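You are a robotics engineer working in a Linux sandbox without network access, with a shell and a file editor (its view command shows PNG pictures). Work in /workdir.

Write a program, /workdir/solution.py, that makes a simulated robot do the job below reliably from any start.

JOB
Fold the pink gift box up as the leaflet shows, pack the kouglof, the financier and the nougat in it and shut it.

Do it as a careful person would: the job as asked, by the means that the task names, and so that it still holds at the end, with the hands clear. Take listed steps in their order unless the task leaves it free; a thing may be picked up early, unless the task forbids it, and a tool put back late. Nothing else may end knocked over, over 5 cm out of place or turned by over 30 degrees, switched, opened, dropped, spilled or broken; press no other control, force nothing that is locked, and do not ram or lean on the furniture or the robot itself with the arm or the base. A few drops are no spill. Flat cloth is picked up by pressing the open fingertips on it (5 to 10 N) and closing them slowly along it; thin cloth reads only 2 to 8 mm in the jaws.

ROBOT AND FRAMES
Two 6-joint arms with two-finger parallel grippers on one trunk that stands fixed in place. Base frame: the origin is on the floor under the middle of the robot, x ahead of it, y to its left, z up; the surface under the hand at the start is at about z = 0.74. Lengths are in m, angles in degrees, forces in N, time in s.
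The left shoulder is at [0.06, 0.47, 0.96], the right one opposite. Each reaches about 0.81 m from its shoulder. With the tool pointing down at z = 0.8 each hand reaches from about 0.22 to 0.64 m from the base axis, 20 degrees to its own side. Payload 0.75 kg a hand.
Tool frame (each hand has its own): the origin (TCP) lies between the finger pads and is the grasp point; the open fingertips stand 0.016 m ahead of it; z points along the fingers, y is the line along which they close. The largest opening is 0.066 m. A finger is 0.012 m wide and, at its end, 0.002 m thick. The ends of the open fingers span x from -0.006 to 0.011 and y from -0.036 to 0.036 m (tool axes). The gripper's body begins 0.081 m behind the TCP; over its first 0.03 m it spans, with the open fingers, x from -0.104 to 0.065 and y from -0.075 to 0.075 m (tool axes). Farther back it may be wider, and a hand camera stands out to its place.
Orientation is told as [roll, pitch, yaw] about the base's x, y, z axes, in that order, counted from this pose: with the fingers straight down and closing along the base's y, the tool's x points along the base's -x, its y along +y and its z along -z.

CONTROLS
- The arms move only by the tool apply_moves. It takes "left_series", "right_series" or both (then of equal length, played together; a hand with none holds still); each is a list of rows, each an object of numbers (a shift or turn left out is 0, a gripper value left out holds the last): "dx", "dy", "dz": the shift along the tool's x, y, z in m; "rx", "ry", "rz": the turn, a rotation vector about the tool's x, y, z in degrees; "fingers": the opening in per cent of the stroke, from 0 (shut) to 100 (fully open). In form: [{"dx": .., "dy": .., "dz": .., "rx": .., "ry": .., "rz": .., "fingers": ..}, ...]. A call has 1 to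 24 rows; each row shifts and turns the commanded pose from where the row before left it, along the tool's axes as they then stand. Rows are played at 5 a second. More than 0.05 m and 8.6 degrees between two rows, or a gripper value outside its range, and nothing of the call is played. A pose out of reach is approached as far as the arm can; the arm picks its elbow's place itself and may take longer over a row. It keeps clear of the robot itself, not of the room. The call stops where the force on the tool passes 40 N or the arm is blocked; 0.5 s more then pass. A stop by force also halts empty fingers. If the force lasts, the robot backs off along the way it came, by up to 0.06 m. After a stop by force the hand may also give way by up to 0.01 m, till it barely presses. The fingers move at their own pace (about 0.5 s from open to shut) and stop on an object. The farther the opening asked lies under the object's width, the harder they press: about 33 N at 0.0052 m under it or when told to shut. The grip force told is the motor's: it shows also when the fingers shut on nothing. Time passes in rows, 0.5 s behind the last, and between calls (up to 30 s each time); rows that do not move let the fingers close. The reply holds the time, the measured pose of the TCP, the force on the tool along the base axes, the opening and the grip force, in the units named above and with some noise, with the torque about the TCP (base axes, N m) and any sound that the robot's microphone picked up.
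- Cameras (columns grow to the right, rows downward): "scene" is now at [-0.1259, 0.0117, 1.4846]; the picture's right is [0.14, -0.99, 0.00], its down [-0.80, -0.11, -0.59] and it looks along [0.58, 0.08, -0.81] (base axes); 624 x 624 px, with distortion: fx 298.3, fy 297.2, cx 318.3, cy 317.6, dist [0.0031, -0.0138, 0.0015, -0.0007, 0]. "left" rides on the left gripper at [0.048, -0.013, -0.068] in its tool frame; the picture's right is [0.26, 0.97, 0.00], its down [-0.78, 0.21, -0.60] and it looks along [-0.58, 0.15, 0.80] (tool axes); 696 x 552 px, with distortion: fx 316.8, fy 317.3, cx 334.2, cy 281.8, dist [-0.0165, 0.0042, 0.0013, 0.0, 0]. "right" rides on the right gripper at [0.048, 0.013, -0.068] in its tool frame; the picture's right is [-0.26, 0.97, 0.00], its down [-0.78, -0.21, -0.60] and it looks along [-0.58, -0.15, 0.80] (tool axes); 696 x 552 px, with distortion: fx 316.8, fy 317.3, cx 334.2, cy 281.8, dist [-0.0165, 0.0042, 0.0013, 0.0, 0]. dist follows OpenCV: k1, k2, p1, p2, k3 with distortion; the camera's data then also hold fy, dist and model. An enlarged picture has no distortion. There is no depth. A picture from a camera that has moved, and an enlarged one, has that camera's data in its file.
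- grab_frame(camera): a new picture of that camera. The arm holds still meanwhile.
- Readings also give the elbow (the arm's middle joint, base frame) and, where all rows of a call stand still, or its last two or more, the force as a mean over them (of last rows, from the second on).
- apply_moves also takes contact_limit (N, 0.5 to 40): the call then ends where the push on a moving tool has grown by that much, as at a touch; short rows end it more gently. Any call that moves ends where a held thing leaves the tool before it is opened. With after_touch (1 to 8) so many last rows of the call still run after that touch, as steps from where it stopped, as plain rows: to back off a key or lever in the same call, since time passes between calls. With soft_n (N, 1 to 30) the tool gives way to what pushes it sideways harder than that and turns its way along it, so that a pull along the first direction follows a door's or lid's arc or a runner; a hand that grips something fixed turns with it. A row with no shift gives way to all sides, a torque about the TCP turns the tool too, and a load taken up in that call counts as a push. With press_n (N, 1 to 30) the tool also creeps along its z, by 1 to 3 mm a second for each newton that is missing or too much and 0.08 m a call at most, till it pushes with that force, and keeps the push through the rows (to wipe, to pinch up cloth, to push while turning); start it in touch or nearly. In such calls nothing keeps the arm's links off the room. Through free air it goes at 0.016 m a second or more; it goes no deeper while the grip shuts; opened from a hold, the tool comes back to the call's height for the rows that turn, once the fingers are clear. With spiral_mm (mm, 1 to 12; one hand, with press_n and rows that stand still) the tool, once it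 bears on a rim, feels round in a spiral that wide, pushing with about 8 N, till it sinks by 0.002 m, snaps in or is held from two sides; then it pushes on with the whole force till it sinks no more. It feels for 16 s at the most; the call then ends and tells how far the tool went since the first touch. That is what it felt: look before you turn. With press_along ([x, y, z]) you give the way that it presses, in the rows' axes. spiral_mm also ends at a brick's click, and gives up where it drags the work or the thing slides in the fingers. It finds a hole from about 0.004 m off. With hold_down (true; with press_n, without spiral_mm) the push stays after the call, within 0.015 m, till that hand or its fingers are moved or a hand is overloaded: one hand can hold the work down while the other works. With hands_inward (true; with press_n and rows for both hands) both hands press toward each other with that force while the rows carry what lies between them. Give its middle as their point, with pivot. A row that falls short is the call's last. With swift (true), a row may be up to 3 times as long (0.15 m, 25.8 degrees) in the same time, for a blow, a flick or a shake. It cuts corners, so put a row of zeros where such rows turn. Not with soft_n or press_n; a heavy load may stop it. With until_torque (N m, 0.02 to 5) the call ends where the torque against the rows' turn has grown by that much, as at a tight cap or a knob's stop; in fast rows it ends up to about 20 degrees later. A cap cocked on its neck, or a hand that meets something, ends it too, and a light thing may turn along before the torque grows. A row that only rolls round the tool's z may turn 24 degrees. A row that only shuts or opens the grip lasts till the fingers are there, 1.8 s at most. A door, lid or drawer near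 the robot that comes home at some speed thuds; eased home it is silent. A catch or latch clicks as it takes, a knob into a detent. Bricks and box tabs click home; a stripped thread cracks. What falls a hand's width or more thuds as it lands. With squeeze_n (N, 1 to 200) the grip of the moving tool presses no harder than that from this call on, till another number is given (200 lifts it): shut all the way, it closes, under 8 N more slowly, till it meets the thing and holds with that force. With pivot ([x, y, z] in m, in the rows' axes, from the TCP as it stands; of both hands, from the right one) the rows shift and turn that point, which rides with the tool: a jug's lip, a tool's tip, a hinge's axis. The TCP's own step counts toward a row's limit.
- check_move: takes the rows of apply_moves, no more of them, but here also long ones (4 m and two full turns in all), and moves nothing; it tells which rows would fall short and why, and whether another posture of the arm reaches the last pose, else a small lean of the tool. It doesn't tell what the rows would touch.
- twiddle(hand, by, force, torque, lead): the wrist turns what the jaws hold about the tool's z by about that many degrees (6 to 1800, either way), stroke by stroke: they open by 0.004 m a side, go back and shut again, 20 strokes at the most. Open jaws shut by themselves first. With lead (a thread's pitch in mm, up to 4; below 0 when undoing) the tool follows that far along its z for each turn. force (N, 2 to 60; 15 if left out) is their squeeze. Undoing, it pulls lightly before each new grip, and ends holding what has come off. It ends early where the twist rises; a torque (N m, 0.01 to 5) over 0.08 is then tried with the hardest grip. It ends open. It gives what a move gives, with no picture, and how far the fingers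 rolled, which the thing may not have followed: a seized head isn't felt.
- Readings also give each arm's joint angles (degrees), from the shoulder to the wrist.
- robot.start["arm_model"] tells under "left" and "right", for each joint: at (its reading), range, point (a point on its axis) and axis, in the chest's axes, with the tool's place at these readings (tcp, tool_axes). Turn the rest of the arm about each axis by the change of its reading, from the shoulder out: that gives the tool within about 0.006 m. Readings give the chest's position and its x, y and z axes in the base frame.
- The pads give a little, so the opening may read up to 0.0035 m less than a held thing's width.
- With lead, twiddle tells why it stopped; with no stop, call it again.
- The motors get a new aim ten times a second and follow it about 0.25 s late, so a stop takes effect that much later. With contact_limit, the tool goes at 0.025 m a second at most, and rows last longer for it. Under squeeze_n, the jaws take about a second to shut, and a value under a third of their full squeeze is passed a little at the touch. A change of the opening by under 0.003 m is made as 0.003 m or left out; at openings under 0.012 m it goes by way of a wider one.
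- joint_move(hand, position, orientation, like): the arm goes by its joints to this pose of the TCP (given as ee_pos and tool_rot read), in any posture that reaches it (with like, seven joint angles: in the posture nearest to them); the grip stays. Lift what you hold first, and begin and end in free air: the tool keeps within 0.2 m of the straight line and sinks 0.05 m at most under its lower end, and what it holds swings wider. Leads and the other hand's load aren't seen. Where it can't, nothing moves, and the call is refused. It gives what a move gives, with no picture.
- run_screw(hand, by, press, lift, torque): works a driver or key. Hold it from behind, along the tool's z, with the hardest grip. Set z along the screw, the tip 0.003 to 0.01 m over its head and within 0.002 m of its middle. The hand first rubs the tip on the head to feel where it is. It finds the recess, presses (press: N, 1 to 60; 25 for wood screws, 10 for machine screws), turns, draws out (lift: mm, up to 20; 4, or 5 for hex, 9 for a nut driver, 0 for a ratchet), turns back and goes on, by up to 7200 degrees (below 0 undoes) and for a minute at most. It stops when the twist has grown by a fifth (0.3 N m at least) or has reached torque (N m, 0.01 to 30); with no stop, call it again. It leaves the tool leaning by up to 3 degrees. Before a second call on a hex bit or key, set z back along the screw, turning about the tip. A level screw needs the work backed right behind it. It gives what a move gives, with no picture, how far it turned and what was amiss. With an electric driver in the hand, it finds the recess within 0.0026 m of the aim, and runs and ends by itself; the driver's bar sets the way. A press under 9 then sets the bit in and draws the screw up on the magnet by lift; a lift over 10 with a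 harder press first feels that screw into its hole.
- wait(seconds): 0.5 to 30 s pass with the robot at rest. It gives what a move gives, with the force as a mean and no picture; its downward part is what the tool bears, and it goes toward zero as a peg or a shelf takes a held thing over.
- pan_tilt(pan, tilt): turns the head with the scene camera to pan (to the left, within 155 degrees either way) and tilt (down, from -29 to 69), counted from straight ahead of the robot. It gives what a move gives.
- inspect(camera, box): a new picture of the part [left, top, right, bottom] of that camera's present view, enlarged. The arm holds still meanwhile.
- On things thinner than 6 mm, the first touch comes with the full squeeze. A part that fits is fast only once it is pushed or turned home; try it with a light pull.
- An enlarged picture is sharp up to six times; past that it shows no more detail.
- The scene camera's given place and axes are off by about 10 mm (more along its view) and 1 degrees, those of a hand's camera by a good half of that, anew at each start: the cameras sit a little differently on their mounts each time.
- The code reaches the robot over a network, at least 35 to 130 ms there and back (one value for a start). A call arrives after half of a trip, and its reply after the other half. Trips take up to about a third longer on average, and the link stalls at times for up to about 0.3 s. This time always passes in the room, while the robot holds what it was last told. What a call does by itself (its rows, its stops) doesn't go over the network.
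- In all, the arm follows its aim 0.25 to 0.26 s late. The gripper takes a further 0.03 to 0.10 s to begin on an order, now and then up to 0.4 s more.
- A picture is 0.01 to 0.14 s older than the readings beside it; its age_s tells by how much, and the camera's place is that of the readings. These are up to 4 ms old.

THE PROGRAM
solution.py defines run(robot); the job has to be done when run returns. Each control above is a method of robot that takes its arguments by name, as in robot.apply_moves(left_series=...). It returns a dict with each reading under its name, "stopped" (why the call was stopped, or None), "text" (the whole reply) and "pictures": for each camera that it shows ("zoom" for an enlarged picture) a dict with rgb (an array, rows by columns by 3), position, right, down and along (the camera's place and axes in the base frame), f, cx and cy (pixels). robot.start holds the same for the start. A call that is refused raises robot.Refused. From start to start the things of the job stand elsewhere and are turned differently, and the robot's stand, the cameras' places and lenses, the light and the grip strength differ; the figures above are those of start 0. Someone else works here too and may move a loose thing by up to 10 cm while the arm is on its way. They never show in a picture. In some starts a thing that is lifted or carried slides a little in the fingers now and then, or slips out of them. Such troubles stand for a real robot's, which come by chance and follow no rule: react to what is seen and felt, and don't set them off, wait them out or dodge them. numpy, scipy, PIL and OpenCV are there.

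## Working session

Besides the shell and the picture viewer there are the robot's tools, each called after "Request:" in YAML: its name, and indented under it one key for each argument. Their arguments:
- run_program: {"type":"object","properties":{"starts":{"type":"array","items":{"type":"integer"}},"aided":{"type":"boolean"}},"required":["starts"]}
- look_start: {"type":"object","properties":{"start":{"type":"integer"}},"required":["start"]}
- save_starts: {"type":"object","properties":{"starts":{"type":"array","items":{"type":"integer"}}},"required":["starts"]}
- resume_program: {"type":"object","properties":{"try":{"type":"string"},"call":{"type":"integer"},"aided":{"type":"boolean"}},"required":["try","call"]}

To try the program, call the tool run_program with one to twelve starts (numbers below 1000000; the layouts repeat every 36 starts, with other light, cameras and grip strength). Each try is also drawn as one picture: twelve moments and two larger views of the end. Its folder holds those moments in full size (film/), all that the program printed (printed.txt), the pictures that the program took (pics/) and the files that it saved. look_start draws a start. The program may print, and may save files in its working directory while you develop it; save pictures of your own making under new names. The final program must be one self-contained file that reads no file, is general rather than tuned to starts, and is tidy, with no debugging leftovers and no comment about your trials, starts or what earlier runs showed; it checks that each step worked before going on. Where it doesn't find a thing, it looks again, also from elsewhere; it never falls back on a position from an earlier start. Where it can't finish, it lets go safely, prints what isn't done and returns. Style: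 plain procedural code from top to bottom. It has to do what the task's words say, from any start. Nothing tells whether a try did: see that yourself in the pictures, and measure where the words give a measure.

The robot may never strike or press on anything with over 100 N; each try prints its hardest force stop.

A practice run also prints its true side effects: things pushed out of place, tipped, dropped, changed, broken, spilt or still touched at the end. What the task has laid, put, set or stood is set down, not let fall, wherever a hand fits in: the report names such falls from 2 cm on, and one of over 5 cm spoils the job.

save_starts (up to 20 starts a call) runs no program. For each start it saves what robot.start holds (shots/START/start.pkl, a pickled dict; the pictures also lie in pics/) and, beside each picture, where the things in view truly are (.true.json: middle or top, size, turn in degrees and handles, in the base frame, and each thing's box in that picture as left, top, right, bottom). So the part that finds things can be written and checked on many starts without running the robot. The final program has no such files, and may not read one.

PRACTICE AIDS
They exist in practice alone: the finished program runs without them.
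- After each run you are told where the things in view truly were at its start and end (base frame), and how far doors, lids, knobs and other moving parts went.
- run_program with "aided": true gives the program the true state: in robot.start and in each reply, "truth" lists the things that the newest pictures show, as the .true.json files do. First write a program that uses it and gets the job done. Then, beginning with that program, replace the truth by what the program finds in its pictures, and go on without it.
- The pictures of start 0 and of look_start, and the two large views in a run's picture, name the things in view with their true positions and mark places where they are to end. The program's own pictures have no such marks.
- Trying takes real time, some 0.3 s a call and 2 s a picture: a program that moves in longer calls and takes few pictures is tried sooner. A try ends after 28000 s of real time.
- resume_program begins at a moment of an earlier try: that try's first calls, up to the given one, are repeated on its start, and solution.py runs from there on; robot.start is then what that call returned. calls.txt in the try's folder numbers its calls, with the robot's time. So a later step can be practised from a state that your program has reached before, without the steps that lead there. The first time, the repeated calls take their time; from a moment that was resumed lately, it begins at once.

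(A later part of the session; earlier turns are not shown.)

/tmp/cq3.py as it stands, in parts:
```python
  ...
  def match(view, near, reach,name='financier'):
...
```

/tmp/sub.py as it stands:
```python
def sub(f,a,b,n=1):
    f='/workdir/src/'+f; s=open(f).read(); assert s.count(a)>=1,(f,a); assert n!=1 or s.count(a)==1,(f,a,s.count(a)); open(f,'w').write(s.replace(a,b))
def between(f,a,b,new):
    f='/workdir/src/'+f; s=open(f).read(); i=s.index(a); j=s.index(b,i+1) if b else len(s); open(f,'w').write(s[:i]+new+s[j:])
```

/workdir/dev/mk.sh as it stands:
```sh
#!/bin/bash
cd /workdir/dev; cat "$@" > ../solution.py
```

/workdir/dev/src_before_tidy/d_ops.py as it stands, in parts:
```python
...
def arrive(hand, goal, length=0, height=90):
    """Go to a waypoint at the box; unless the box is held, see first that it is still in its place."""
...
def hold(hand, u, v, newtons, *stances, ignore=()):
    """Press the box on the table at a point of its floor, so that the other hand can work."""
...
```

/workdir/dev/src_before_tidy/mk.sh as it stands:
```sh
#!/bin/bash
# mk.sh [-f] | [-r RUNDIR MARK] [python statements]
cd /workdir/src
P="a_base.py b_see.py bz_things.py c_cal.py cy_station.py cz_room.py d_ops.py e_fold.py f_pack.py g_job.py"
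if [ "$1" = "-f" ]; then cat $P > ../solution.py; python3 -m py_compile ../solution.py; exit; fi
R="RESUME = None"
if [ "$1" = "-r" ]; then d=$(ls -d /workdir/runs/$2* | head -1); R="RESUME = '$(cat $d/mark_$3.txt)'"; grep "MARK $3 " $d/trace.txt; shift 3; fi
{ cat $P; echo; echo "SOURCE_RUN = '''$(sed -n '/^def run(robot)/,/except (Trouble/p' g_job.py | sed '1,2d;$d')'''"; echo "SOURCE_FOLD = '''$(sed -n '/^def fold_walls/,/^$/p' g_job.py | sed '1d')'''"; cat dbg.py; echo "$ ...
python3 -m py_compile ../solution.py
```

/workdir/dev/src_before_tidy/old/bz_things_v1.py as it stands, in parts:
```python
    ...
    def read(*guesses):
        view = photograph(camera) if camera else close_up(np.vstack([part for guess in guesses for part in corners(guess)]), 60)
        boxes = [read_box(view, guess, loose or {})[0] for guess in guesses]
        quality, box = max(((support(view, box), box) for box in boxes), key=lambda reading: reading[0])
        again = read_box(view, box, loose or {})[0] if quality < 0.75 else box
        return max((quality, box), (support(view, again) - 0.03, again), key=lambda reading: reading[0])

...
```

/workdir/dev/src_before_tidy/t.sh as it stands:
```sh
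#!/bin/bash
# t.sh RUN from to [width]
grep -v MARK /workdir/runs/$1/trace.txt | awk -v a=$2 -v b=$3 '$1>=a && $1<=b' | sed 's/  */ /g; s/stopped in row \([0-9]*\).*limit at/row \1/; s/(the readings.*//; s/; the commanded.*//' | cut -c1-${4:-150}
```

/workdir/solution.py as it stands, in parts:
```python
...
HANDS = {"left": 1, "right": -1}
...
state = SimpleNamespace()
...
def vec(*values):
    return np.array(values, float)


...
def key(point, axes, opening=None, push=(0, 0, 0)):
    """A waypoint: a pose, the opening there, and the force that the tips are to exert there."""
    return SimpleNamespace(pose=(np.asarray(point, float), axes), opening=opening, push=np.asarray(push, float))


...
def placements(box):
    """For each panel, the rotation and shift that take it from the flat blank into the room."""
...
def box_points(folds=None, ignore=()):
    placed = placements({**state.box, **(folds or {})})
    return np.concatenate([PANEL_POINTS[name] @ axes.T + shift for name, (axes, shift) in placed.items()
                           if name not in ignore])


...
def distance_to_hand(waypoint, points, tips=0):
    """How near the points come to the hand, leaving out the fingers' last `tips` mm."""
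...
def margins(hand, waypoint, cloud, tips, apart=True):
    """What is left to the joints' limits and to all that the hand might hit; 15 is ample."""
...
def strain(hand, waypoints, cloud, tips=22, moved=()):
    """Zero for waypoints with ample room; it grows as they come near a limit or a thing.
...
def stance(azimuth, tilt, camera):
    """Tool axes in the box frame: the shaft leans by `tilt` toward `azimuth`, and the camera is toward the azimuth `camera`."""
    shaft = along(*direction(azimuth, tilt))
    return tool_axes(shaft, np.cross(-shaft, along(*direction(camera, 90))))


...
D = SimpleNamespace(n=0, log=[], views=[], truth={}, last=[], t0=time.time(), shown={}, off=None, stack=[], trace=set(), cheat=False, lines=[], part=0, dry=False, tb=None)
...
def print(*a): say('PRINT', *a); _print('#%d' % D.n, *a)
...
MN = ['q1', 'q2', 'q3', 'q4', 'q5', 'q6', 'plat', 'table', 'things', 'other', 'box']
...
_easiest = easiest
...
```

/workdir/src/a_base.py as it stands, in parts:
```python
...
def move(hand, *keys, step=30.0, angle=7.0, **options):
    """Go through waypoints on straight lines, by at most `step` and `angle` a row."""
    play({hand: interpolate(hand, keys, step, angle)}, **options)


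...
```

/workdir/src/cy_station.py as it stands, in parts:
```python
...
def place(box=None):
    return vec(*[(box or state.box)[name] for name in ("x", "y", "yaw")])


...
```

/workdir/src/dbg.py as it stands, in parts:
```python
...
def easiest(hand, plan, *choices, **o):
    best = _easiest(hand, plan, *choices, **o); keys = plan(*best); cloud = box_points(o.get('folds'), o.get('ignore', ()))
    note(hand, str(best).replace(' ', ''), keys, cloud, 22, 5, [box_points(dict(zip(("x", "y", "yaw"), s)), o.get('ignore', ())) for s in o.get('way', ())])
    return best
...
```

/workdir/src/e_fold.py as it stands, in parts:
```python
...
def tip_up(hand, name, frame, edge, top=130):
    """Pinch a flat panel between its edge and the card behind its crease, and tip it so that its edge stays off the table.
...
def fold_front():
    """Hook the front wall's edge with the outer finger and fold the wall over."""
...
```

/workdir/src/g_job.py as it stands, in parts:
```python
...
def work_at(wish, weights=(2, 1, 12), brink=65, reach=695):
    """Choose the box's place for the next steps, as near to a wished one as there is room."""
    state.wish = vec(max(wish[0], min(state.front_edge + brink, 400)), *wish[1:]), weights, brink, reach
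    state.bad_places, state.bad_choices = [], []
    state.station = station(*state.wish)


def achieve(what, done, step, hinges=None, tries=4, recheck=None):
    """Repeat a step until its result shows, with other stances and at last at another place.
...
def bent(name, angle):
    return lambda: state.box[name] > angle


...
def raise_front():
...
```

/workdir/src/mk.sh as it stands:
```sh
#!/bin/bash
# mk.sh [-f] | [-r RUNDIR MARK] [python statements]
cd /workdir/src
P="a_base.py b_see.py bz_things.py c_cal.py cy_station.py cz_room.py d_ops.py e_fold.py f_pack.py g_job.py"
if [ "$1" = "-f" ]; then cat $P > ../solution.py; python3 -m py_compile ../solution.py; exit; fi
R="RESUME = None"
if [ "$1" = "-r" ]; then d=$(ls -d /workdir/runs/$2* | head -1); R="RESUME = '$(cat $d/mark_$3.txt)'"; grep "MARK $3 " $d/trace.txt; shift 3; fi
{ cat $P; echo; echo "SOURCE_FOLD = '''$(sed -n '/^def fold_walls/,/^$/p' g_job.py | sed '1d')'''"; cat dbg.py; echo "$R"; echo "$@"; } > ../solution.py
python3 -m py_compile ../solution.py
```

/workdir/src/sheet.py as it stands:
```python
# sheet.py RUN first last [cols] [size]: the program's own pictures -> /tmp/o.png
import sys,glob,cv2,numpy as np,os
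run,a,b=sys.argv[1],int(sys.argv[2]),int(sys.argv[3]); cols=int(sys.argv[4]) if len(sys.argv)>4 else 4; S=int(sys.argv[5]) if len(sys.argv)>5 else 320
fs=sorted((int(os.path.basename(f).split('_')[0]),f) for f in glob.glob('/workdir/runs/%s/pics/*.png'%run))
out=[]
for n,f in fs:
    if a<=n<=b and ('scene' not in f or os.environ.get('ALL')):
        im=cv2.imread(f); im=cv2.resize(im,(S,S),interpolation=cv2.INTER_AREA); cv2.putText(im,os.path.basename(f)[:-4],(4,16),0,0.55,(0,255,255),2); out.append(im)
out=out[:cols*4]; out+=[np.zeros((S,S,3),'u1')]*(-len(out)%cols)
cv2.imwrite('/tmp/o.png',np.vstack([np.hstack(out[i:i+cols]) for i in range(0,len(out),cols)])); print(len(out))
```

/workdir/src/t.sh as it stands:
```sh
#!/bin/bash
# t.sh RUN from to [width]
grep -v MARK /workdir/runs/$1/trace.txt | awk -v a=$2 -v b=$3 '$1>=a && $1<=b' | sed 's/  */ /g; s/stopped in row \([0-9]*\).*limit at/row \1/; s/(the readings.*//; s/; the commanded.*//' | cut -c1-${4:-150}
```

```bash
cd /workdir/src; for r in 115_start20 115_start29 115_start22 115_start27; do n=$(grep -m1 "fold_ear right back" ../runs/$r/trace.txt | awk '{print $1}'); echo $r; ./t.sh $r $n $((n+45)) 190; done
```

```text
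115_start20
 399 look (369 154 -92) rfe 92 | q 0.95 rfe 85!92
 399 fold_ear right back
 406 peak (376 161 -87) back 93 rbe 96 rw 50 l[-33 -31 4 e -4 3 2 F -1 3 28 g0] r[98 55 23 e 16 28 -1 F 11 -1 1 g0]
 409 look (376 161 -87) rbe 56 rw 28 | q 0.93 
 416 look (373 162 -86) lid -12 | q 0.92 
 416 carry [365. 150. -93.]
 417 look (373 162 -86) | q 0.93 
 422 grip l[-42 -58 31 e -2 -0 -1 F -1 0 4 g2]
 436 pressed l[-29 -36 4 e 1 -1 1 F 3 3 26 g0]
 437 fold_ear right back
 437 plan r (-5,25,38,315) | box 3
 444 peak (363 153 -91) front 81 back 78 rbe 145 l[-29 -35 4 e 1 -1 1 F 3 4 23 g0] r[80 31 25 e -2 6 4 F 2 -2 -0 g0]
115_start29
 322 look (338 181 -98) rfe 90 | q 0.90 
 322 fold_ear right back
 329 peak (347 191 -91) back 93 rbe 96 rw 51 l[-36 -31 4 e -5 2 0 F -6 1 23 g0] r[90 54 23 e 9 26 -2 F 14 -1 5 g0]
 332 look (347 191 -91) back 89 rbe 56 rw 28 | q 0.91 
 339 look (346 191 -91) lid -13 | q 0.90 
 339 carry [335. 180. -98.]
 340 look (346 191 -91) | q 0.90 
 346 grip l[-40 -58 32 e 0 3 -0 F -1 -1 1 g2]
 361 pressed l[-32 -37 4 e -2 -1 1 F 3 1 22 g0]
 362 fold_ear right back
 362 plan r (-5,50,30,0) | box 2
115_start22
 329 look (368 204 -92) rfe 90 | q 0.95 
 329 fold_ear right back
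 335 peak (368 204 -92) back 77 rbe 140 l[-29 -34 4 e 1 -0 -0 F 1 3 26 g0] r[82 34 28 e 0 6 3 F 3 -2 1 g0]
 338 look (368 204 -92) rbe 83 | q 0.95 
 338 raise_side right
 346 peak (368 204 -92) ro 76 rt 11 ri 58 l[-29 -34 4 e 1 -0 -0 F -0 3 26 g0] r[86 -4 95 e -4 2 7 F 3 0 2 g45]
 349 look (368 204 -92) ro 41 rt 1 ri 32 | q 0.96 
 349 == 6 work_at((330, 110, -81))
 349 == 7 lock_side("right")
 349 carry [330. 110. -81.]
 357 look (366 205 -92) | q 0.93 
 364 grip l[-37 -57 33 e 4 1 1 F -1 -1 0 g2]
115_start27
 378 look (358 135 -93) rfe 90 | q 0.94 rfe 81!90
 378 fold_ear right back
 378 plan r (10,25,38,315) | box -1
 388 peak (357 135 -93) back 82 lid -25 rbe 139 l[-31 -35 5 e -1 -1 1 F -0 1 24 g0] r[78 20 19 e -4 -5 -2 F 3 -2 1 g0]
 391 look (357 135 -93) rfe 73 rbe 82 | q 0.96 
 391 raise_side right
 398 peak (357 135 -93) rfe 83 ro 68 rt 11 ri 71 l[-31 -34 5 e -1 -1 1 F 0 1 24 g0] r[86 -5 93 e -4 1 5 F 3 -1 3 g46]
 401 look (357 135 -93) ro 36 rt 1 ri 41 | q 0.94 
 401 == 6 work_at((330, 110, -81))
 401 == 7 lock_side("right")
 401 carry [330. 110. -81.]
 409 look (356 136 -93) | q 0.96 
 414 grip l[-42 -59 29 e -2 -1 -3 F -0 1 2 g2]
```

```bash
cd /workdir/src; cat off.py chk.py; ./mk.sh "D.trace=set(); LAST=99"; cat > /tmp/e1.py <<'E'
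exec(open('/workdir/solution.py').read()); print=_print
import glob,time
def load(run,c):
    D.n, s, D.off, name = pickle.loads(zlib.decompress(base64.b64decode(open('/workdir/runs/%s/mark_c%s.txt'%(run,c)).read())))
    vars(state).update(s); state.bad_choices=[]
for d in sorted(glob.glob('/workdir/runs/11[15]_start*')):
    run=d.split('/')[-1]
    for l in open(d+'/trace.txt'):
        m=re.match(r'\s*(\d+) fold_ear (\w+) back',l)
        if not m: continue
        load(run,m[1]); hand=m[2]; wall='back'
        name, out, front = hand + " " + wall + " ear", -HANDS[hand], -1
        start = state.box[name]
        def behind(angle, how, clear=0, newtons=0):
            axes, shift = placements({**state.box, name: angle})[name]
            azimuth, swerve, tilt, camera = how
            azimuth = front * (swerve * angle / 140 - azimuth)
            return key(shift + axes @ vec(out * 141, -front * 70, -4 - clear),
                   stance(azimuth if out > 0 else 180 - azimuth, tilt, camera), 0, axes[:, 2] * newtons)
        how = _easiest(hand, lambda *how: [behind(start, how, 17)] + [behind(angle, how) for angle in (50, 100, 140)],
                  (25, 10, -5), (25, 50, 0), (38, 30, 46, 20, 54), range(0, 360, 45), ignore=[name])
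        cloud=box_points(None,[name])
        print(run,m[1],hand,how,'start %.0f back %.0f lid %.0f'%(start,state.box['back'],state.box['lid']),[int(distance_to_hand(behind(a,how),cloud,22)) for a in (start,-10,0,10,20,35,50,75,100,140)])
E
python3 /tmp/e1.py
```

```text
import sys,glob
src=open('/workdir/solution.py').read(); exec(src)
def load(run):
    d=sorted(glob.glob('/workdir/runs/%s*'%run))[0]; return pickle.load(open(d+'/log.pkl','rb'))
# offline: reach and clearance
exec(open('/workdir/src/a_base.py').read()); exec(open('/workdir/src/b_see.py').read())
np.set_printoptions(linewidth=200, suppress=True, precision=0)
state.arms={h:SimpleNamespace(offset=np.zeros(6)) for h in HANDS}
def block(x,y,d,n=9):
    g=[np.linspace(a,b,max(2,int(abs(b-a)/n)+1)) for a,b in(x,y,d)]
    P=np.array(list(itertools.product(*g))); s=np.any([(P[:,i]==g[i][0])|(P[:,i]==g[i][-1]) for i in range(3)],0)
    return P[s]*(1,1,-1)
def parts(opening):
    F=[]
    for d in np.arange(0,98,4.):
        hw=6.25+21.75*min(d,71)/71; t=2+min(d,71)*0.4
        F+=[(x-3.5*min(d,71)/71,opening/2+y,-d) for x in np.linspace(-hw,hw,5) for y in(0,t)]
    F=np.array(F); tip=F[:,2]>-50
    return {'fing':np.r_[F[~tip],F[~tip]*(1,-1,1)],'tips':np.r_[F[tip],F[tip]*(1,-1,1)],'rail':block((-34,27),(-75,75),(97,116)),'brkt':block((-108,-34),(-21,21),(112,151)),
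            'cam':block((28,66),(-23,23),(60,100)),'body':block((-35,35),(-35,35),(116,250),14)}
def cloud(k): return {n:k.pose[0]+P@k.pose[1].T for n,P in parts(OPEN if k.opening is None else k.opening).items()}
def to_panel(P,box,name,placed):
    A,s=placed[name]; L=(P-s)@A; O=PANELS[name].outline[:,:2]; a,b=O,np.roll(O,-1,0); e=b-a
    t=np.clip(np.einsum('pij,ij->pi',L[:,None,:2]-a,e)/(e*e).sum(1),0,1); d=np.linalg.norm(L[:,None,:2]-a-t[...,None]*e,axis=2).min(1)
    ins=(((a[:,1]>L[:,1:2])!=(b[:,1]>L[:,1:2]))&(L[:,:1]<a[:,0]+(L[:,1:2]-a[:,1])*e[:,0]/(e[:,1]+1e-9))).sum(1)%2
    return (np.hypot(d*(1-ins),L[:,2]-1.5)-1.5).min()
def check(hand,k,box,skip=(),other=None,lim=12,leaf=565):
    C=cloud(k); pl=placements(box); out=[]
    for n,P in C.items():
        c={'table':P[:,2].min()-TABLE,'plat':np.maximum(P[:,0]-170,P[:,2]-833).min(),'leaf':np.maximum(leaf-P[:,0],P[:,2]-1005).min()}
        if n=='tips': del c['table']
        for name in PANELS:
            if name not in skip and (n!='tips' or abs(pl[name][0][2,2])<0.98): c[name]=to_panel(P,box,name,pl)
        if other is not None: c['hand']=min(np.linalg.norm(P[::3,None]-Q[::3],axis=2).min() for Q in cloud(other).values())
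        out+=['%s-%s %.0f'%(n,o,v) for o,v in c.items() if v<lim]
    q=inverse(hand,k.pose)
    return '%s %s %s'%('ok ' if reachable(hand,k.pose,3) else 'NO ',q,', '.join(out))
def panel_key(box,name,u,v,heading,flip,opening=0,push=(0,0,0)):
    axes,shift=placements(box)[name]
    return key(shift+axes@vec(u,v,CARD/2),tool_axes(axes@direction(heading,90),flip*axes[:,2]),opening,push)
111_start36 379 right (-5, 25, 38, 0) start -29 back 86 lid -21 [8, 5, 6, 6, 6, 5, 8, 12, 8, 6]
111_start36 521 left (10, 25, 46, 270) start -27 back 88 lid -21 [12, 14, 15, 16, 15, 17, 22, 17, 12, 4]
111_start37 379 right (10, 25, 46, 315) start -33 back 86 lid -22 [10, 8, 7, 6, 7, 8, 8, 11, 12, 6]
111_start37 509 left (-5, 0, 46, 270) start -33 back 89 lid -28 [15, 21, 23, 25, 28, 29, 25, 17, 11, 4]
111_start38 331 right (-5, 0, 46, 225) start -12 back 74 lid -11 [20, 21, 24, 26, 26, 28, 28, 21, 16, 9]
111_start38 487 left (25, 50, 38, 225) start -11 back 89 lid -14 [2, 2, 2, 3, 3, 9, 13, 9, 6, 4]
111_start39 320 right (-5, 25, 38, 0) start -30 back 83 lid -22 [9, 5, 6, 7, 7, 7, 10, 14, 10, 8]
111_start39 490 left (10, 25, 46, 270) start -28 back 88 lid -22 [11, 14, 15, 16, 15, 17, 23, 17, 12, 4]
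111_start40 381 right (10, 25, 46, 315) start -24 back 83 lid -17 [6, 5, 4, 4, 5, 6, 7, 12, 15, 8]
111_start40 512 left (10, 25, 46, 270) start -24 back 87 lid -20 [12, 14, 15, 15, 15, 17, 22, 17, 11, 5]
111_start41 394 right (-5, 0, 46, 270) start -34 back 86 lid -22 [12, 19, 21, 23, 26, 30, 27, 19, 15, 4]
111_start41 536 left (10, 25, 46, 270) start -33 back 87 lid -22 [10, 14, 15, 16, 16, 19, 24, 17, 11, 5]
111_start42 379 right (10, 25, 46, 315) start -18 back 82 lid -15 [7, 7, 7, 6, 7, 8, 9, 13, 16, 9]
111_start42 515 left (10, 25, 46, 270) start -18 back 88 lid -21 [13, 14, 15, 15, 15, 17, 22, 18, 11, 4]
111_start44 325 right (-5, 0, 46, 270) start -33 back 83 lid -20 [13, 20, 22, 25, 28, 30, 27, 19, 16, 4]
111_start44 467 left (10, 25, 46, 270) start -30 back 88 lid -25 [11, 15, 16, 17, 17, 21, 25, 17, 10, 5]
111_start45 393 right (-5, 0, 46, 270) start -32 back 82 lid -23 [16, 23, 26, 29, 30, 31, 28, 20, 17, 5]
111_start45 534 left (10, 25, 46, 270) start -32 back 88 lid -25 [11, 15, 16, 16, 17, 21, 25, 16, 10, 4]
111_start53 522 right (-5, 0, 46, 270) start -25 back 83 lid -12 [12, 17, 19, 20, 22, 25, 25, 17, 10, 4]
111_start53 661 left (-5, 0, 46, 270) start -25 back 87 lid -15 [12, 16, 18, 19, 19, 21, 25, 19, 15, 4]
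115_start20 399 right (10, 25, 38, 45) start -29 back 82 lid -21 [0, 5, 7, 8, 8, 10, 10, 11, 14, 4]
115_start20 437 right (-5, 25, 38, 315) start 56 back 88 lid -13 [11, 5, 7, 7, 8, 9, 10, 14, 9, 2]
115_start20 523 left (-5, 0, 46, 270) start -28 back 84 lid -18 [13, 18, 20, 22, 25, 29, 26, 18, 13, 4]
115_start22 329 right (-5, 25, 38, 0) start -26 back 79 lid -18 [7, 4, 6, 7, 7, 8, 11, 16, 13, 11]
115_start22 471 left (10, 25, 46, 270) start -25 back 88 lid -21 [12, 14, 15, 16, 15, 17, 23, 16, 9, 5]
115_start24 540 right (-5, 25, 38, 0) start -32 back 83 lid -18 [8, 5, 6, 7, 7, 7, 9, 14, 12, 9]
115_start24 677 left (25, 50, 38, 0) start -30 back 87 lid -25 [3, -8, -16, -16, -11, 0, 11, 12, 8, 6]
115_start27 378 right (10, 25, 38, 315) start -30 back 87 lid -21 [2, 5, 4, 9, 13, 13, 15, 15, 9, 7]
115_start27 516 left (25, 50, 38, 0) start -29 back 88 lid -23 [5, -6, -14, -16, -13, -1, 9, 12, 5, 5]
115_start29 322 right (10, 25, 38, 45) start -25 back 80 lid -16 [0, 4, 5, 7, 7, 9, 9, 9, 18, 4]
115_start29 362 right (-5, 50, 30, 0) start 55 back 87 lid -15 [4, 8, 10, 11, 11, 6, 6, -1, 1, 2]
115_start29 450 left (-5, 0, 46, 270) start -23 back 82 lid -14 [14, 18, 20, 22, 25, 29, 27, 20, 16, 4]
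```

```bash
cd /workdir/src; cat > /tmp/e2.py <<'E'
exec(open('/workdir/solution.py').read()); print=_print
import glob,time
def load(run,c):
    D.n, s, D.off, name = pickle.loads(zlib.decompress(base64.b64decode(open('/workdir/runs/%s/mark_c%s.txt'%(run,c)).read())))
    vars(state).update(s); state.bad_choices=[]
for run,c in (('115_start20',399),('115_start29',322),('115_start27',378),('111_start40',381)):
        load(run,c); hand='right'; wall='back'
        name, out, front = hand + " " + wall + " ear", -HANDS[hand], -1
        start = state.box[name]
        def behind(angle, how, clear=0, newtons=0):
            axes, shift = placements({**state.box, name: angle})[name]
            azimuth, swerve, tilt, camera = how
            azimuth = front * (swerve * angle / 140 - azimuth)
            return key(shift + axes @ vec(out * 141, -front * 70, -4 - clear),
                   stance(azimuth if out > 0 else 180 - azimuth, tilt, camera), 0, axes[:, 2] * newtons)
        cloud=box_points(None,[name]); res=[]
        for how in itertools.product((25, 10, -5,-20), (25, 50, 0), (38, 30, 46, 20, 54), range(0, 360, 45)):
            keys=[behind(start, how, 17)] + [behind(angle, how) for angle in (10,50, 100, 140)]
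            res.append((strain(hand,keys,cloud),how,np.min([margins(hand,k,cloud,22) for k in keys],0)))
        print(run,place(),MN)
        for s,how,m in sorted(res,key=lambda r:r[0])[:6]+[r for r in res if r[1]==(-5,0,46,270)]: print('  ',int(s),how,np.minimum(m,20).astype(int))
E
python3 /tmp/e2.py; cat cy_station.py
```

```text
115_start20 [364.2 152.2 -91.8] ['q1', 'q2', 'q3', 'q4', 'q5', 'q6', 'plat', 'table', 'things', 'other', 'box']
   92 (10, 25, 38, 45) [20 18 20 20 14 20 20 15 20 20  5]
   147 (-5, 0, 46, 270) [20 20 20 20 18 20 20 20  7 20  5]
   168 (-5, 25, 38, 0) [20 20 20 20  7 20 20 16 20 20  4]
   185 (-5, 0, 46, 225) [20 20 20 20 18 20 20 18  4 20  6]
   188 (10, 25, 46, 270) [20 15 20 20  9 20 20 19  6 20  6]
   199 (-5, 0, 38, 315) [20 20 20 20 20 20 20 18 20 20  0]
   147 (-5, 0, 46, 270) [20 20 20 20 18 20 20 20  7 20  5]
115_start29 [332.5 180.9 -98. ] ['q1', 'q2', 'q3', 'q4', 'q5', 'q6', 'plat', 'table', 'things', 'other', 'box']
   116 (10, 25, 38, 45) [20 20 20 20 10 20 20 15 15 20  5]
   147 (-5, 0, 38, 315) [20 20 20 20 11 20 20 17 15 20  3]
   157 (25, 50, 38, 0) [20 13 20 20  8 20 20 16 13 20  4]
   191 (-5, 0, 46, 225) [20 20 20 20  8 20 20 17  9 20  3]
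   216 (25, 50, 38, 45) [20 14 20 20  8 20 20 13 15 20  1]
   218 (10, 50, 30, 45) [20 20 20 20 19 20 20 20 20 20  0]
   393 (-5, 0, 46, 270) [20 20 20 20  8 20 20 20 -1 20  5]
115_start27 [363.5 140.3 -92.1] ['q1', 'q2', 'q3', 'q4', 'q5', 'q6', 'plat', 'table', 'things', 'other', 'box']
   235 (-20, 0, 46, 225) [20 20 20 20  8 20 20 20 18 20  1]
   271 (10, 25, 38, 315) [20 20 20 20 17 20 20 20 14 20 -1]
   272 (10, 25, 38, 270) [20 20 20 20 17 20 20 20 13 20 -1]
   274 (-5, 0, 46, 270) [20 20 20 20 20 20 20 20  1 20  5]
   290 (10, 50, 38, 315) [20 15 20 20  8 20 20 20 14 20  0]
   302 (-5, 0, 38, 315) [20 20 20 20 20 20 20 20 18 20 -2]
   274 (-5, 0, 46, 270) [20 20 20 20 20 20 20 20  1 20  5]
111_start40 [362.4 140.2 -92.8] ['q1', 'q2', 'q3', 'q4', 'q5', 'q6', 'plat', 'table', 'things', 'other', 'box']
   85 (-5, 0, 46, 270) [20 20 20 20 20 20 20 20 20 20  5]
   92 (-5, 25, 38, 0) [20 20 20 20  8 20 20 16 20 20  7]
   92 (10, 25, 46, 270) [20 20 20 20 11 20 20 20 20 20  5]
   109 (10, 25, 46, 315) [20 20 20 20 11 20 20 12 20 20  5]
   112 (10, 25, 38, 45) [20 20 20 20 15 20 20 16 20 20  4]
   188 (-20, 0, 38, 0) [20 20 20 20  9 20 20 14 20 20  2]
   85 (-5, 0, 46, 270) [20 20 20 20 20 20 20 20 20 20  5]


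# ---------------------------------------------------------------- room for the box

def place(box=None):
    return vec(*[(box or state.box)[name] for name in ("x", "y", "yaw")])


def spread_of(change):
    """How far a change of place moves the box's ends."""
    return np.hypot(*change[:2]) + 2.5 * abs(change[2])


def laid_out(places, points):
    """Where points of the box frame lie for each place of the box; all points are complex numbers."""
    places = np.asarray(places)
    return points * np.exp(1j * np.radians(places[:, 2:])) + places @ [[1], [1j], [0]]


def overreach(places, point, reach):
    """For each place, by how much a point of the box lies beyond `reach` from the right shoulder."""
    return np.maximum(abs(laid_out(places, point)[:, 0] - shoulder("right") @ (1, 1j, 0)) - reach, 0)


def clearances(places):
    """For each place, how far the low parts of the box would be from the other things."""
    points = border({**state.box, "x": 0, "y": 0, "yaw": 0}, 2000 * Z)[0][::2]
    moved = laid_out(places, points[points[:, 2] < TABLE + 28] @ (1, 1j, 0))
    things = np.r_[state.fixtures, state.dish]
    ground = cKDTree(things[things[:, 2] < TABLE + 10, :2])
    return np.minimum(ground.query(np.dstack([moved.real, moved.imag]), distance_upper_bound=30)[0].min(1), 30)


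def station(wish, weights, brink=65, reach=np.inf):
    """The place (x, y, yaw) nearest to the wished one at which the box lies clear of the other things.

    Its middle keeps `brink` behind where the blank first lay, since the table may end there, and its
    right back corner keeps within `reach` of the right shoulder.  Places where a step has failed are avoided.
    """
    changes = np.array(list(itertools.product(range(-50, 61, 10), range(-80, 221, 10), range(-15, 16, 5))))
    places = wish + changes
    costs = (np.linalg.norm(changes * weights, axis=1) + 30 * np.maximum(16 - clearances(places), 0)
             + 5 * np.maximum(min(wish[0], state.front_edge + brink) - places[:, 0], 0)
             + 6 * overreach(places, 135 + 90j, reach))
    for failed in state.bad_places:
        costs += 150 * (spread_of((places - failed).T) < 45)
    return places[np.argmin(costs)]


def route(goal):
    """Places along a short way from the box's present place to `goal` that passes the other things.

    The box's right end stays where the right hand can follow it.
    """
    start, routes = place(), []
    least = min(14, clearances([start])[0])
    for dx, dy, share in itertools.product((0, -25, 25, -50, 50), (0, -25, 25, -50, 50, 90), (0.5, 0.1, 0.9)):
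        via = start + (goal - start) * (0.5, 0.5, share) + (dx, dy, 0)
        middle = np.clip(round(12 * spread_of(via - start) / (spread_of(via - start) + spread_of(goal - via) + 1)), 1, 11)
        way = np.r_[np.linspace(start, via, middle + 1), np.linspace(via, goal, 13 - middle)[1:]]
        room = clearances(way)
        cost = (np.hypot(dx, dy) + 20 * abs(share - 0.5)
                + np.sum(15 * np.maximum(least - room, 0) + 1.5 * np.maximum(25 - room, 0))
                + 2 * np.sum(overreach(way, 150, 670)) + np.sum(np.maximum(315 - laid_out(way, 150).real, 0)))
        routes.append((cost, len(routes), way))
    return min(routes)[2]


def carried(waypoint, way, newtons=0, follow=1):
    """The waypoints of a hand that moves with the box along a way, pressing it on the table with some force.

    The hand makes the share `follow` of the box's turn.
    """
    start, track = place(), [waypoint]
    for stop in way:
        point = vec(*stop[:2], 0) + turn(Z, stop[2] - start[2]) @ (waypoint.pose[0] - (*start[:2], 0))
        onward = point - track[-1].pose[0]
        track.append(key(point, turn(Z, follow * (stop[2] - start[2])) @ waypoint.pose[1], waypoint.opening,
                         newtons * (0.48 * onward / (np.linalg.norm(onward) + 1e-3) - Z)))
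    return track[1:]
```

```bash
cd /workdir/src; cp /workdir/dev/sub.py /tmp/sub.py 2>/dev/null; cat /tmp/sub.py; cat > /tmp/e1.py <<'E'
exec(open('/workdir/solution.py').read()); print=_print
import glob,time
def load(run,c):
    D.n, s, D.off, name = pickle.loads(zlib.decompress(base64.b64decode(open('/workdir/runs/%s/mark_c%s.txt'%(run,c)).read())))
    vars(state).update(s); state.bad_choices=[]
for d in sorted(glob.glob('/workdir/runs/11[15]_start*')):
    run=d.split('/')[-1]
    for l in open(d+'/trace.txt'):
        m=re.match(r'\s*(\d+) fold_ear (\w+) back',l)
        if not m: continue
        load(run,m[1]); hand=m[2]; wall='back'
        name, out, front = hand + " " + wall + " ear", -HANDS[hand], -1
        start = state.box[name]
        def behind(angle, how, clear=0, newtons=0):
            axes, shift = placements({**state.box, name: angle})[name]
            away = -placements({**state.box, name: max(angle, 10)})[name][0][:, 2]
            azimuth, swerve, tilt, camera = how
            azimuth = front * (swerve * angle / 140 - azimuth)
            return key(shift + axes @ vec(out * 142, -front * 70, -4) + clear * away,
                   stance(azimuth if out > 0 else 180 - azimuth, tilt, camera), 0, axes[:, 2] * newtons)
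        t=time.time()
        how = _easiest(hand, lambda *how: [behind(start, how, 18)] + [behind(angle, how) for angle in (max(start,5), 50, 100, 140)],
                  (25, 10, -5), (25, 50, 0), (38, 30, 46, 20, 54), range(0, 360, 45), ignore=[name])
        cloud=box_points(None,[name])
        print(run,m[1],hand,how,'start %.0f'%(start),[int(distance_to_hand(k,cloud,22)) for k in [behind(start,how,18)]+[behind(a,how) for a in (start,-10,10,35,75,140)]],'%.1f'%(time.time()-t))
E
python3 /tmp/e1.py
```

```text
def sub(f,a,b,n=1):
    f='/workdir/src/'+f; s=open(f).read(); assert s.count(a)>=1,(f,a); assert n!=1 or s.count(a)==1,(f,a,s.count(a)); open(f,'w').write(s.replace(a,b))
def between(f,a,b,new):
    f='/workdir/src/'+f; s=open(f).read(); i=s.index(a); j=s.index(b,i+1) if b else len(s); open(f,'w').write(s[:i]+new+s[j:])
111_start36 379 right (-5, 25, 38, 315) start -29 [5, 3, 8, 8, 10, 16, 2] 1.9
111_start36 521 left (10, 25, 38, 225) start -27 [7, 3, 7, 9, 12, 14, 6] 1.9
111_start37 379 right (10, 25, 38, 315) start -33 [6, 2, 5, 11, 15, 16, 9] 2.0
111_start37 509 left (10, 25, 38, 225) start -33 [8, 4, 4, 12, 12, 17, 8] 2.0
111_start38 331 right (-5, 0, 46, 225) start -12 [18, 21, 21, 26, 28, 22, 9] 2.0
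111_start38 487 left (10, 25, 46, 270) start -11 [19, 15, 15, 15, 13, 18, 4] 2.0
111_start39 320 right (-5, 25, 38, 0) start -30 [13, 9, 6, 7, 7, 14, 8] 2.0
111_start39 490 left (10, 25, 38, 225) start -28 [7, 3, 7, 9, 12, 14, 7] 1.9
111_start40 381 right (-5, 25, 30, 0) start -24 [5, 2, 4, 5, 11, 12, 6] 1.9
111_start40 512 left (10, 25, 38, 225) start -24 [7, 3, 7, 9, 10, 14, 7] 1.8
111_start41 394 right (10, 25, 38, 315) start -34 [5, 1, 5, 12, 14, 16, 9] 1.9
111_start41 536 left (10, 25, 38, 225) start -33 [6, 2, 6, 10, 11, 15, 7] 1.9
111_start42 379 right (10, 25, 46, 315) start -18 [10, 7, 6, 6, 9, 13, 9] 1.8
111_start42 515 left (10, 25, 38, 225) start -18 [8, 6, 7, 9, 13, 14, 6] 1.8
111_start44 325 right (10, 25, 46, 315) start -33 [14, 8, 5, 5, 7, 11, 8] 1.8
111_start44 467 left (10, 25, 38, 225) start -30 [7, 3, 5, 11, 11, 16, 8] 1.8
111_start45 393 right (-5, 25, 38, 0) start -32 [13, 9, 5, 7, 6, 15, 9] 1.9
111_start45 534 left (10, 25, 38, 225) start -32 [7, 3, 5, 11, 10, 16, 8] 1.8
111_start53 522 right (-5, 50, 30, 0) start -25 [5, 2, 5, 5, 10, 14, 5] 1.9
111_start53 661 left (-5, 0, 46, 270) start -25 [14, 13, 17, 20, 22, 19, 3] 1.9
115_start20 399 right (10, 25, 38, 315) start -29 [5, 3, 3, 13, 14, 20, 12] 2.0
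115_start20 437 right (-5, 25, 38, 315) start 56 [4, 11, 6, 7, 9, 14, 2] 2.0
115_start20 523 left (10, 25, 38, 225) start -28 [4, 1, 5, 11, 12, 16, 9] 1.9
115_start22 329 right (-5, 0, 38, 315) start -26 [7, 4, 8, 10, 14, 22, 6] 1.9
115_start22 471 left (10, 25, 38, 225) start -25 [7, 3, 7, 9, 9, 14, 7] 1.9
115_start24 540 right (-5, 25, 38, 315) start -32 [3, 3, 9, 9, 12, 18, 4] 2.0
115_start24 677 left (10, 25, 38, 225) start -30 [7, 3, 4, 12, 13, 17, 8] 2.0
115_start27 378 right (10, 25, 38, 315) start -30 [6, 2, 6, 10, 13, 15, 8] 2.2
115_start27 516 left (10, 25, 38, 225) start -29 [7, 3, 6, 10, 11, 15, 7] 1.9
115_start29 322 right (-5, 25, 30, 0) start -25 [6, 1, 4, 5, 12, 16, 10] 1.9
115_start29 362 right (-5, 50, 30, 0) start 55 [11, 4, 9, 11, 6, -1, 2] 2.0
115_start29 450 left (-5, 0, 46, 135) start -23 [16, 15, 19, 24, 20, 17, 5] 1.9
```

```bash
cd /workdir/src; sed -i 's/(max(start,5), 50, 100, 140)/(start, max(start,10), 60, 115)/; s/out \* 142/out * 141/' /tmp/e1.py; python3 /tmp/e1.py
```

```text
111_start36 379 right (-5, 0, 38, 45) start -29 [6, 4, 9, 11, 12, 5, 0] 1.9
111_start36 521 left (-5, 0, 46, 270) start -27 [15, 14, 18, 21, 26, 17, 4] 1.8
111_start37 379 right (-5, 0, 46, 270) start -33 [13, 13, 19, 23, 30, 19, 4] 1.7
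111_start37 509 left (25, 25, 46, 270) start -33 [20, 10, 11, 10, 6, 12, 2] 1.4
111_start38 331 right (10, 25, 46, 270) start -12 [14, 12, 13, 17, 27, 24, 4] 1.1
111_start38 487 left (-5, 0, 46, 270) start -11 [17, 16, 16, 18, 18, 17, 3] 1.7
111_start39 320 right (-5, 25, 38, 0) start -30 [13, 9, 5, 7, 7, 14, 8] 1.8
111_start39 490 left (25, 25, 46, 270) start -28 [21, 10, 11, 10, 6, 10, 2] 1.9
111_start40 381 right (10, 25, 46, 270) start -24 [15, 11, 13, 16, 20, 19, 4] 1.5
111_start40 512 left (-5, 0, 46, 270) start -24 [15, 15, 18, 21, 26, 17, 4] 1.8
111_start41 394 right (-5, 0, 46, 270) start -34 [13, 12, 19, 23, 30, 19, 4] 1.9
111_start41 536 left (-5, 0, 46, 270) start -33 [13, 13, 19, 22, 28, 17, 4] 1.8
111_start42 379 right (10, 25, 46, 270) start -18 [15, 11, 13, 15, 20, 22, 5] 0.8
111_start42 515 left (-5, 0, 46, 270) start -18 [17, 16, 18, 21, 26, 17, 4] 2.0
111_start44 325 right (-5, 0, 46, 270) start -33 [13, 13, 20, 25, 30, 19, 4] 2.0
111_start44 467 left (25, 25, 46, 270) start -30 [19, 10, 11, 10, 6, 12, 2] 2.0
111_start45 393 right (-5, 25, 38, 0) start -32 [12, 8, 4, 6, 6, 14, 10] 2.1
111_start45 534 left (25, 25, 46, 270) start -32 [20, 10, 11, 10, 6, 11, 2] 1.9
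111_start53 522 right (-5, 0, 46, 270) start -25 [12, 12, 17, 20, 25, 17, 4] 2.1
111_start53 661 left (-5, 0, 46, 270) start -25 [13, 12, 16, 19, 21, 19, 4] 1.9
115_start20 399 right (10, 25, 38, 0) start -29 [10, 7, 9, 9, 7, 7, 1] 1.9
115_start20 437 right (10, 25, 46, 270) start 56 [22, 9, 18, 18, 15, 4, 3] 2.0
115_start20 523 left (-5, 0, 46, 135) start -28 [15, 13, 19, 23, 18, 16, 4] 1.9
115_start22 329 right (-5, 0, 38, 315) start -26 [7, 4, 8, 10, 14, 22, 6] 2.0
115_start22 471 left (-5, 0, 46, 270) start -25 [15, 15, 18, 21, 26, 16, 4] 1.9
115_start24 540 right (-5, 0, 38, 45) start -32 [4, 2, 8, 12, 13, 7, 1] 2.0
115_start24 677 left (-5, 0, 46, 270) start -30 [16, 15, 20, 24, 30, 18, 4] 1.9
115_start27 378 right (-5, 0, 38, 270) start -30 [4, 4, 9, 12, 18, 23, -6] 2.0
115_start27 516 left (25, 25, 46, 270) start -29 [20, 10, 11, 10, 6, 11, 2] 1.8
115_start29 322 right (-5, 0, 38, 225) start -25 [6, 5, 9, 13, 15, 7, 2] 1.8
115_start29 362 right (-5, 25, 30, 315) start 55 [15, 10, 0, 2, 9, 7, -4] 1.9
115_start29 450 left (-5, 0, 46, 270) start -23 [14, 14, 18, 22, 29, 20, 4] 1.8
```

```bash
cd /workdir/src; sed -i 's/(25, 10, -5), (25, 50, 0), (38, 30, 46, 20, 54), range(0, 360, 45)/(10, -5, 25, -20), (25, 0, 50), (46, 40, 52, 32, 22), range(0, 360, 30)/; s/(start, max(start,10), 60, 115)/(start, max(start,10), 60, 125)/' /tmp/e1.py; sed -i 's/if not m: continue/if not m or m[2]=="left": continue/' /tmp/e1.py; python3 /tmp/e1.py
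```

```text
111_start36 379 right (-5, 0, 40, 240) start -29 [6, 6, 11, 14, 14, 13, 5] 4.0
111_start37 379 right (-5, 0, 46, 270) start -33 [13, 13, 19, 23, 30, 19, 4] 1.3
111_start38 331 right (-5, 0, 46, 270) start -12 [17, 19, 20, 28, 32, 24, 4] 1.3
111_start39 320 right (-20, 0, 40, 270) start -30 [8, 11, 18, 25, 34, 28, 3] 3.9
111_start40 381 right (-5, 0, 46, 240) start -24 [14, 15, 19, 23, 23, 18, 7] 1.2
111_start41 394 right (-5, 0, 40, 240) start -34 [5, 5, 12, 15, 15, 15, 6] 3.8
111_start42 379 right (10, 25, 46, 270) start -18 [15, 11, 13, 15, 20, 22, 5] 0.3
111_start44 325 right (-5, 0, 46, 240) start -33 [13, 13, 20, 24, 25, 20, 8] 1.3
111_start45 393 right (-5, 0, 40, 240) start -32 [8, 9, 15, 19, 19, 26, 9] 3.8
111_start53 522 right (-5, 0, 46, 270) start -25 [12, 12, 17, 20, 25, 17, 4] 3.8
115_start20 399 right (10, 25, 40, 30) start -29 [21, 8, 5, 10, 12, 13, 10] 3.9
115_start20 437 right (10, 50, 32, 300) start 56 [9, 8, -2, -2, 4, 8, -3] 3.9
115_start22 329 right (-20, 0, 40, 270) start -26 [8, 14, 19, 26, 34, 29, 3] 3.7
115_start24 540 right (10, 25, 40, 330) start -32 [6, 7, 7, 8, 6, 12, 4] 3.8
115_start27 378 right (10, 25, 40, 330) start -30 [8, 7, 6, 7, 5, 9, 3] 4.0
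115_start29 322 right (-5, 25, 32, 0) start -25 [7, 3, 6, 7, 14, 17, 11] 3.7
115_start29 362 right (10, 50, 32, 300) start 55 [10, 9, -3, -2, 3, 9, -2] 3.8
```

```bash
cd /workdir/src; sed -i 's/(10, -5, 25, -20), (25, 0, 50), (46, 40, 52, 32, 22), range(0, 360, 30)/(10, -5, -20, -35), (25, 0, 50), (46, 40, 52), (270, 240, 210, 135, 90)/; s/if not m or m\[2\]=="left": continue/if not m: continue/' /tmp/e1.py; sed -i "s/,'%.1f'%(time.time()-t))/,' '.join('%s %.0f'%(n,v) for n,v in zip(MN,np.min([margins(hand,k,cloud,22) for k in [behind(start,how,18)]+[behind(a,how) for a in (start,10,75,140)]],0)) if v<12))/" /tmp/e1.py; python3 /tmp/e1.py
```

```text
111_start36 379 right (-5, 0, 40, 240) start -29 [6, 6, 11, 14, 14, 13, 5] things 9 box 7
111_start36 521 left (-5, 0, 46, 270) start -27 [15, 14, 18, 21, 26, 17, 4] box 5
111_start37 379 right (-5, 0, 46, 270) start -33 [13, 13, 19, 23, 30, 19, 4] box 5
111_start37 509 left (-5, 0, 46, 270) start -33 [16, 15, 21, 25, 29, 17, 4] box 6
111_start38 331 right (-5, 0, 46, 270) start -12 [17, 19, 20, 28, 32, 24, 4] box 6
111_start38 487 left (-5, 0, 46, 270) start -11 [17, 16, 16, 18, 18, 17, 3] box 4
111_start39 320 right (-20, 0, 40, 270) start -30 [8, 11, 18, 25, 34, 28, 3] q5 11 box 4
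111_start39 490 left (-5, 0, 46, 270) start -28 [15, 14, 19, 21, 27, 17, 4] box 5
111_start40 381 right (-5, 0, 46, 270) start -24 [14, 14, 18, 23, 30, 19, 4] box 6
111_start40 512 left (-5, 0, 46, 270) start -24 [15, 15, 18, 21, 26, 17, 4] box 5
111_start41 394 right (-5, 0, 40, 240) start -34 [5, 5, 12, 15, 15, 15, 6] box 7
111_start41 536 left (-5, 0, 46, 270) start -33 [13, 13, 19, 22, 28, 17, 4] box 5
111_start42 379 right (10, 25, 46, 270) start -18 [15, 11, 13, 15, 20, 22, 5] box 6
111_start42 515 left (-5, 0, 46, 270) start -18 [17, 16, 18, 21, 26, 17, 4] box 5
111_start44 325 right (-5, 0, 46, 270) start -33 [13, 13, 20, 25, 30, 19, 4] box 6
111_start44 467 left (-5, 0, 46, 270) start -30 [15, 15, 20, 24, 29, 17, 4] box 5
111_start45 393 right (-5, 0, 40, 240) start -32 [8, 9, 15, 19, 19, 26, 9] things 11 box 10
111_start45 534 left (-5, 0, 46, 270) start -32 [15, 14, 20, 24, 28, 16, 4] box 5
111_start53 522 right (-5, 0, 46, 270) start -25 [12, 12, 17, 20, 25, 17, 4] things 8 box 5
111_start53 661 left (-5, 0, 46, 270) start -25 [13, 12, 16, 19, 21, 19, 4] box 5
115_start20 399 right (-5, 0, 40, 240) start -29 [7, 8, 13, 17, 17, 22, 9] things 9 box 9
115_start20 437 right (-20, 0, 40, 270) start 56 [14, 15, 4, 8, 10, 12, 0] q5 6 box 1
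115_start20 523 left (-5, 0, 46, 270) start -28 [13, 13, 18, 22, 29, 18, 4] box 6
115_start22 329 right (-20, 0, 40, 270) start -26 [8, 14, 19, 26, 34, 29, 3] q5 8 things 11 box 5
115_start22 471 left (-5, 0, 46, 270) start -25 [15, 15, 18, 21, 26, 16, 4] box 5
115_start24 540 right (-20, 0, 40, 270) start -32 [4, 7, 18, 23, 31, 28, 2] q5 8 box 3
115_start24 677 left (-5, 0, 46, 270) start -30 [16, 15, 20, 24, 30, 18, 4] box 6
115_start27 378 right (-20, 0, 40, 270) start -30 [5, 8, 16, 22, 29, 18, 0] q5 10 box 1
115_start27 516 left (-5, 0, 46, 270) start -29 [15, 14, 19, 23, 29, 17, 4] box 5
115_start29 322 right (-5, 0, 40, 240) start -25 [6, 7, 11, 16, 16, 19, 10] q5 10 things 8 box 8
115_start29 362 right (-5, 0, 52, 90) start 55 [22, 18, 22, 22, 23, 10, 0] things 11 box -0
115_start29 450 left (-5, 0, 46, 270) start -23 [14, 14, 18, 22, 29, 20, 4] box 6
```

```bash
cd /workdir/src; python3 - <<'E'
exec(open('/tmp/sub.py').read())
between('e_fold.py','    def behind(angle, how, clear=0, newtons=0):','    move(hand, *[behind(a, how, 0, np.interp','''    def behind(angle, how, clear=0, newtons=0):
        axes, shift = placements({**state.box, name: angle})[name]
        away = -placements({**state.box, name: max(angle, 10)})[name][0][:, 2]
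        azimuth, swerve, tilt, camera = how
        azimuth = front * (swerve * angle / 140 - azimuth)
        return key(shift + axes @ vec(out * 141, -front * 70, -4) + clear * away,
                   stance(azimuth if out > 0 else 180 - azimuth, tilt, camera), 0, axes[:, 2] * newtons)

    # At a back ear the hand has to pass the lid's wing, which it does best with its fingers' narrow sides toward it.
    stances = {"front": ((25, 10, -5), (25, 50, 0), (38, 30, 46, 20, 54), range(0, 360, 45)),
               "back": ((10, -5, -20), (25, 0), (46, 40, 52), (270, 240, 135, 90))}
    how = easiest(hand, lambda *how: [behind(start, how, 18)] + [behind(angle, how) for angle in (max(start, 10), 60, 130)],
                  *stances[wall], ignore=[name])
    arrive(hand, behind(start, how, 18), 60, 0)
''')
between('g_job.py','def raise_front():','def hold_opposite','''def raise_front():
    def tip(name, frame, *how):
        achieve("tipping the %s wall up" % name, bent(name, 11), lambda: tip_up("left", name, frame, *how), {name: (0, 36)}, 6)

    def fold():
        tip("front", ("front", -95, 180, 16), 57.3, 126)
        hold("right", 135, 5, 27, (-15, 0, -30), (30, 36, 41), (-90,))
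        fold_front()

    if "front" in state.standing:
        return
    work_at((380, 160, -107), (4, 1, 9))
    for side in ("right", "left"):
        tip(side + " inner", (side + " outer", -28, -90, 16), 120.8)
    achieve("folding the front wall", bent("front", 76), fold, {"front": (0, 100)})
    state.standing.add("front")


''')
E
grep -n "stop\|STOP" ../runs/114_start20/calls.txt | head; python3 sheet.py 114_start20 400 640 5 330
```

```text
20
```

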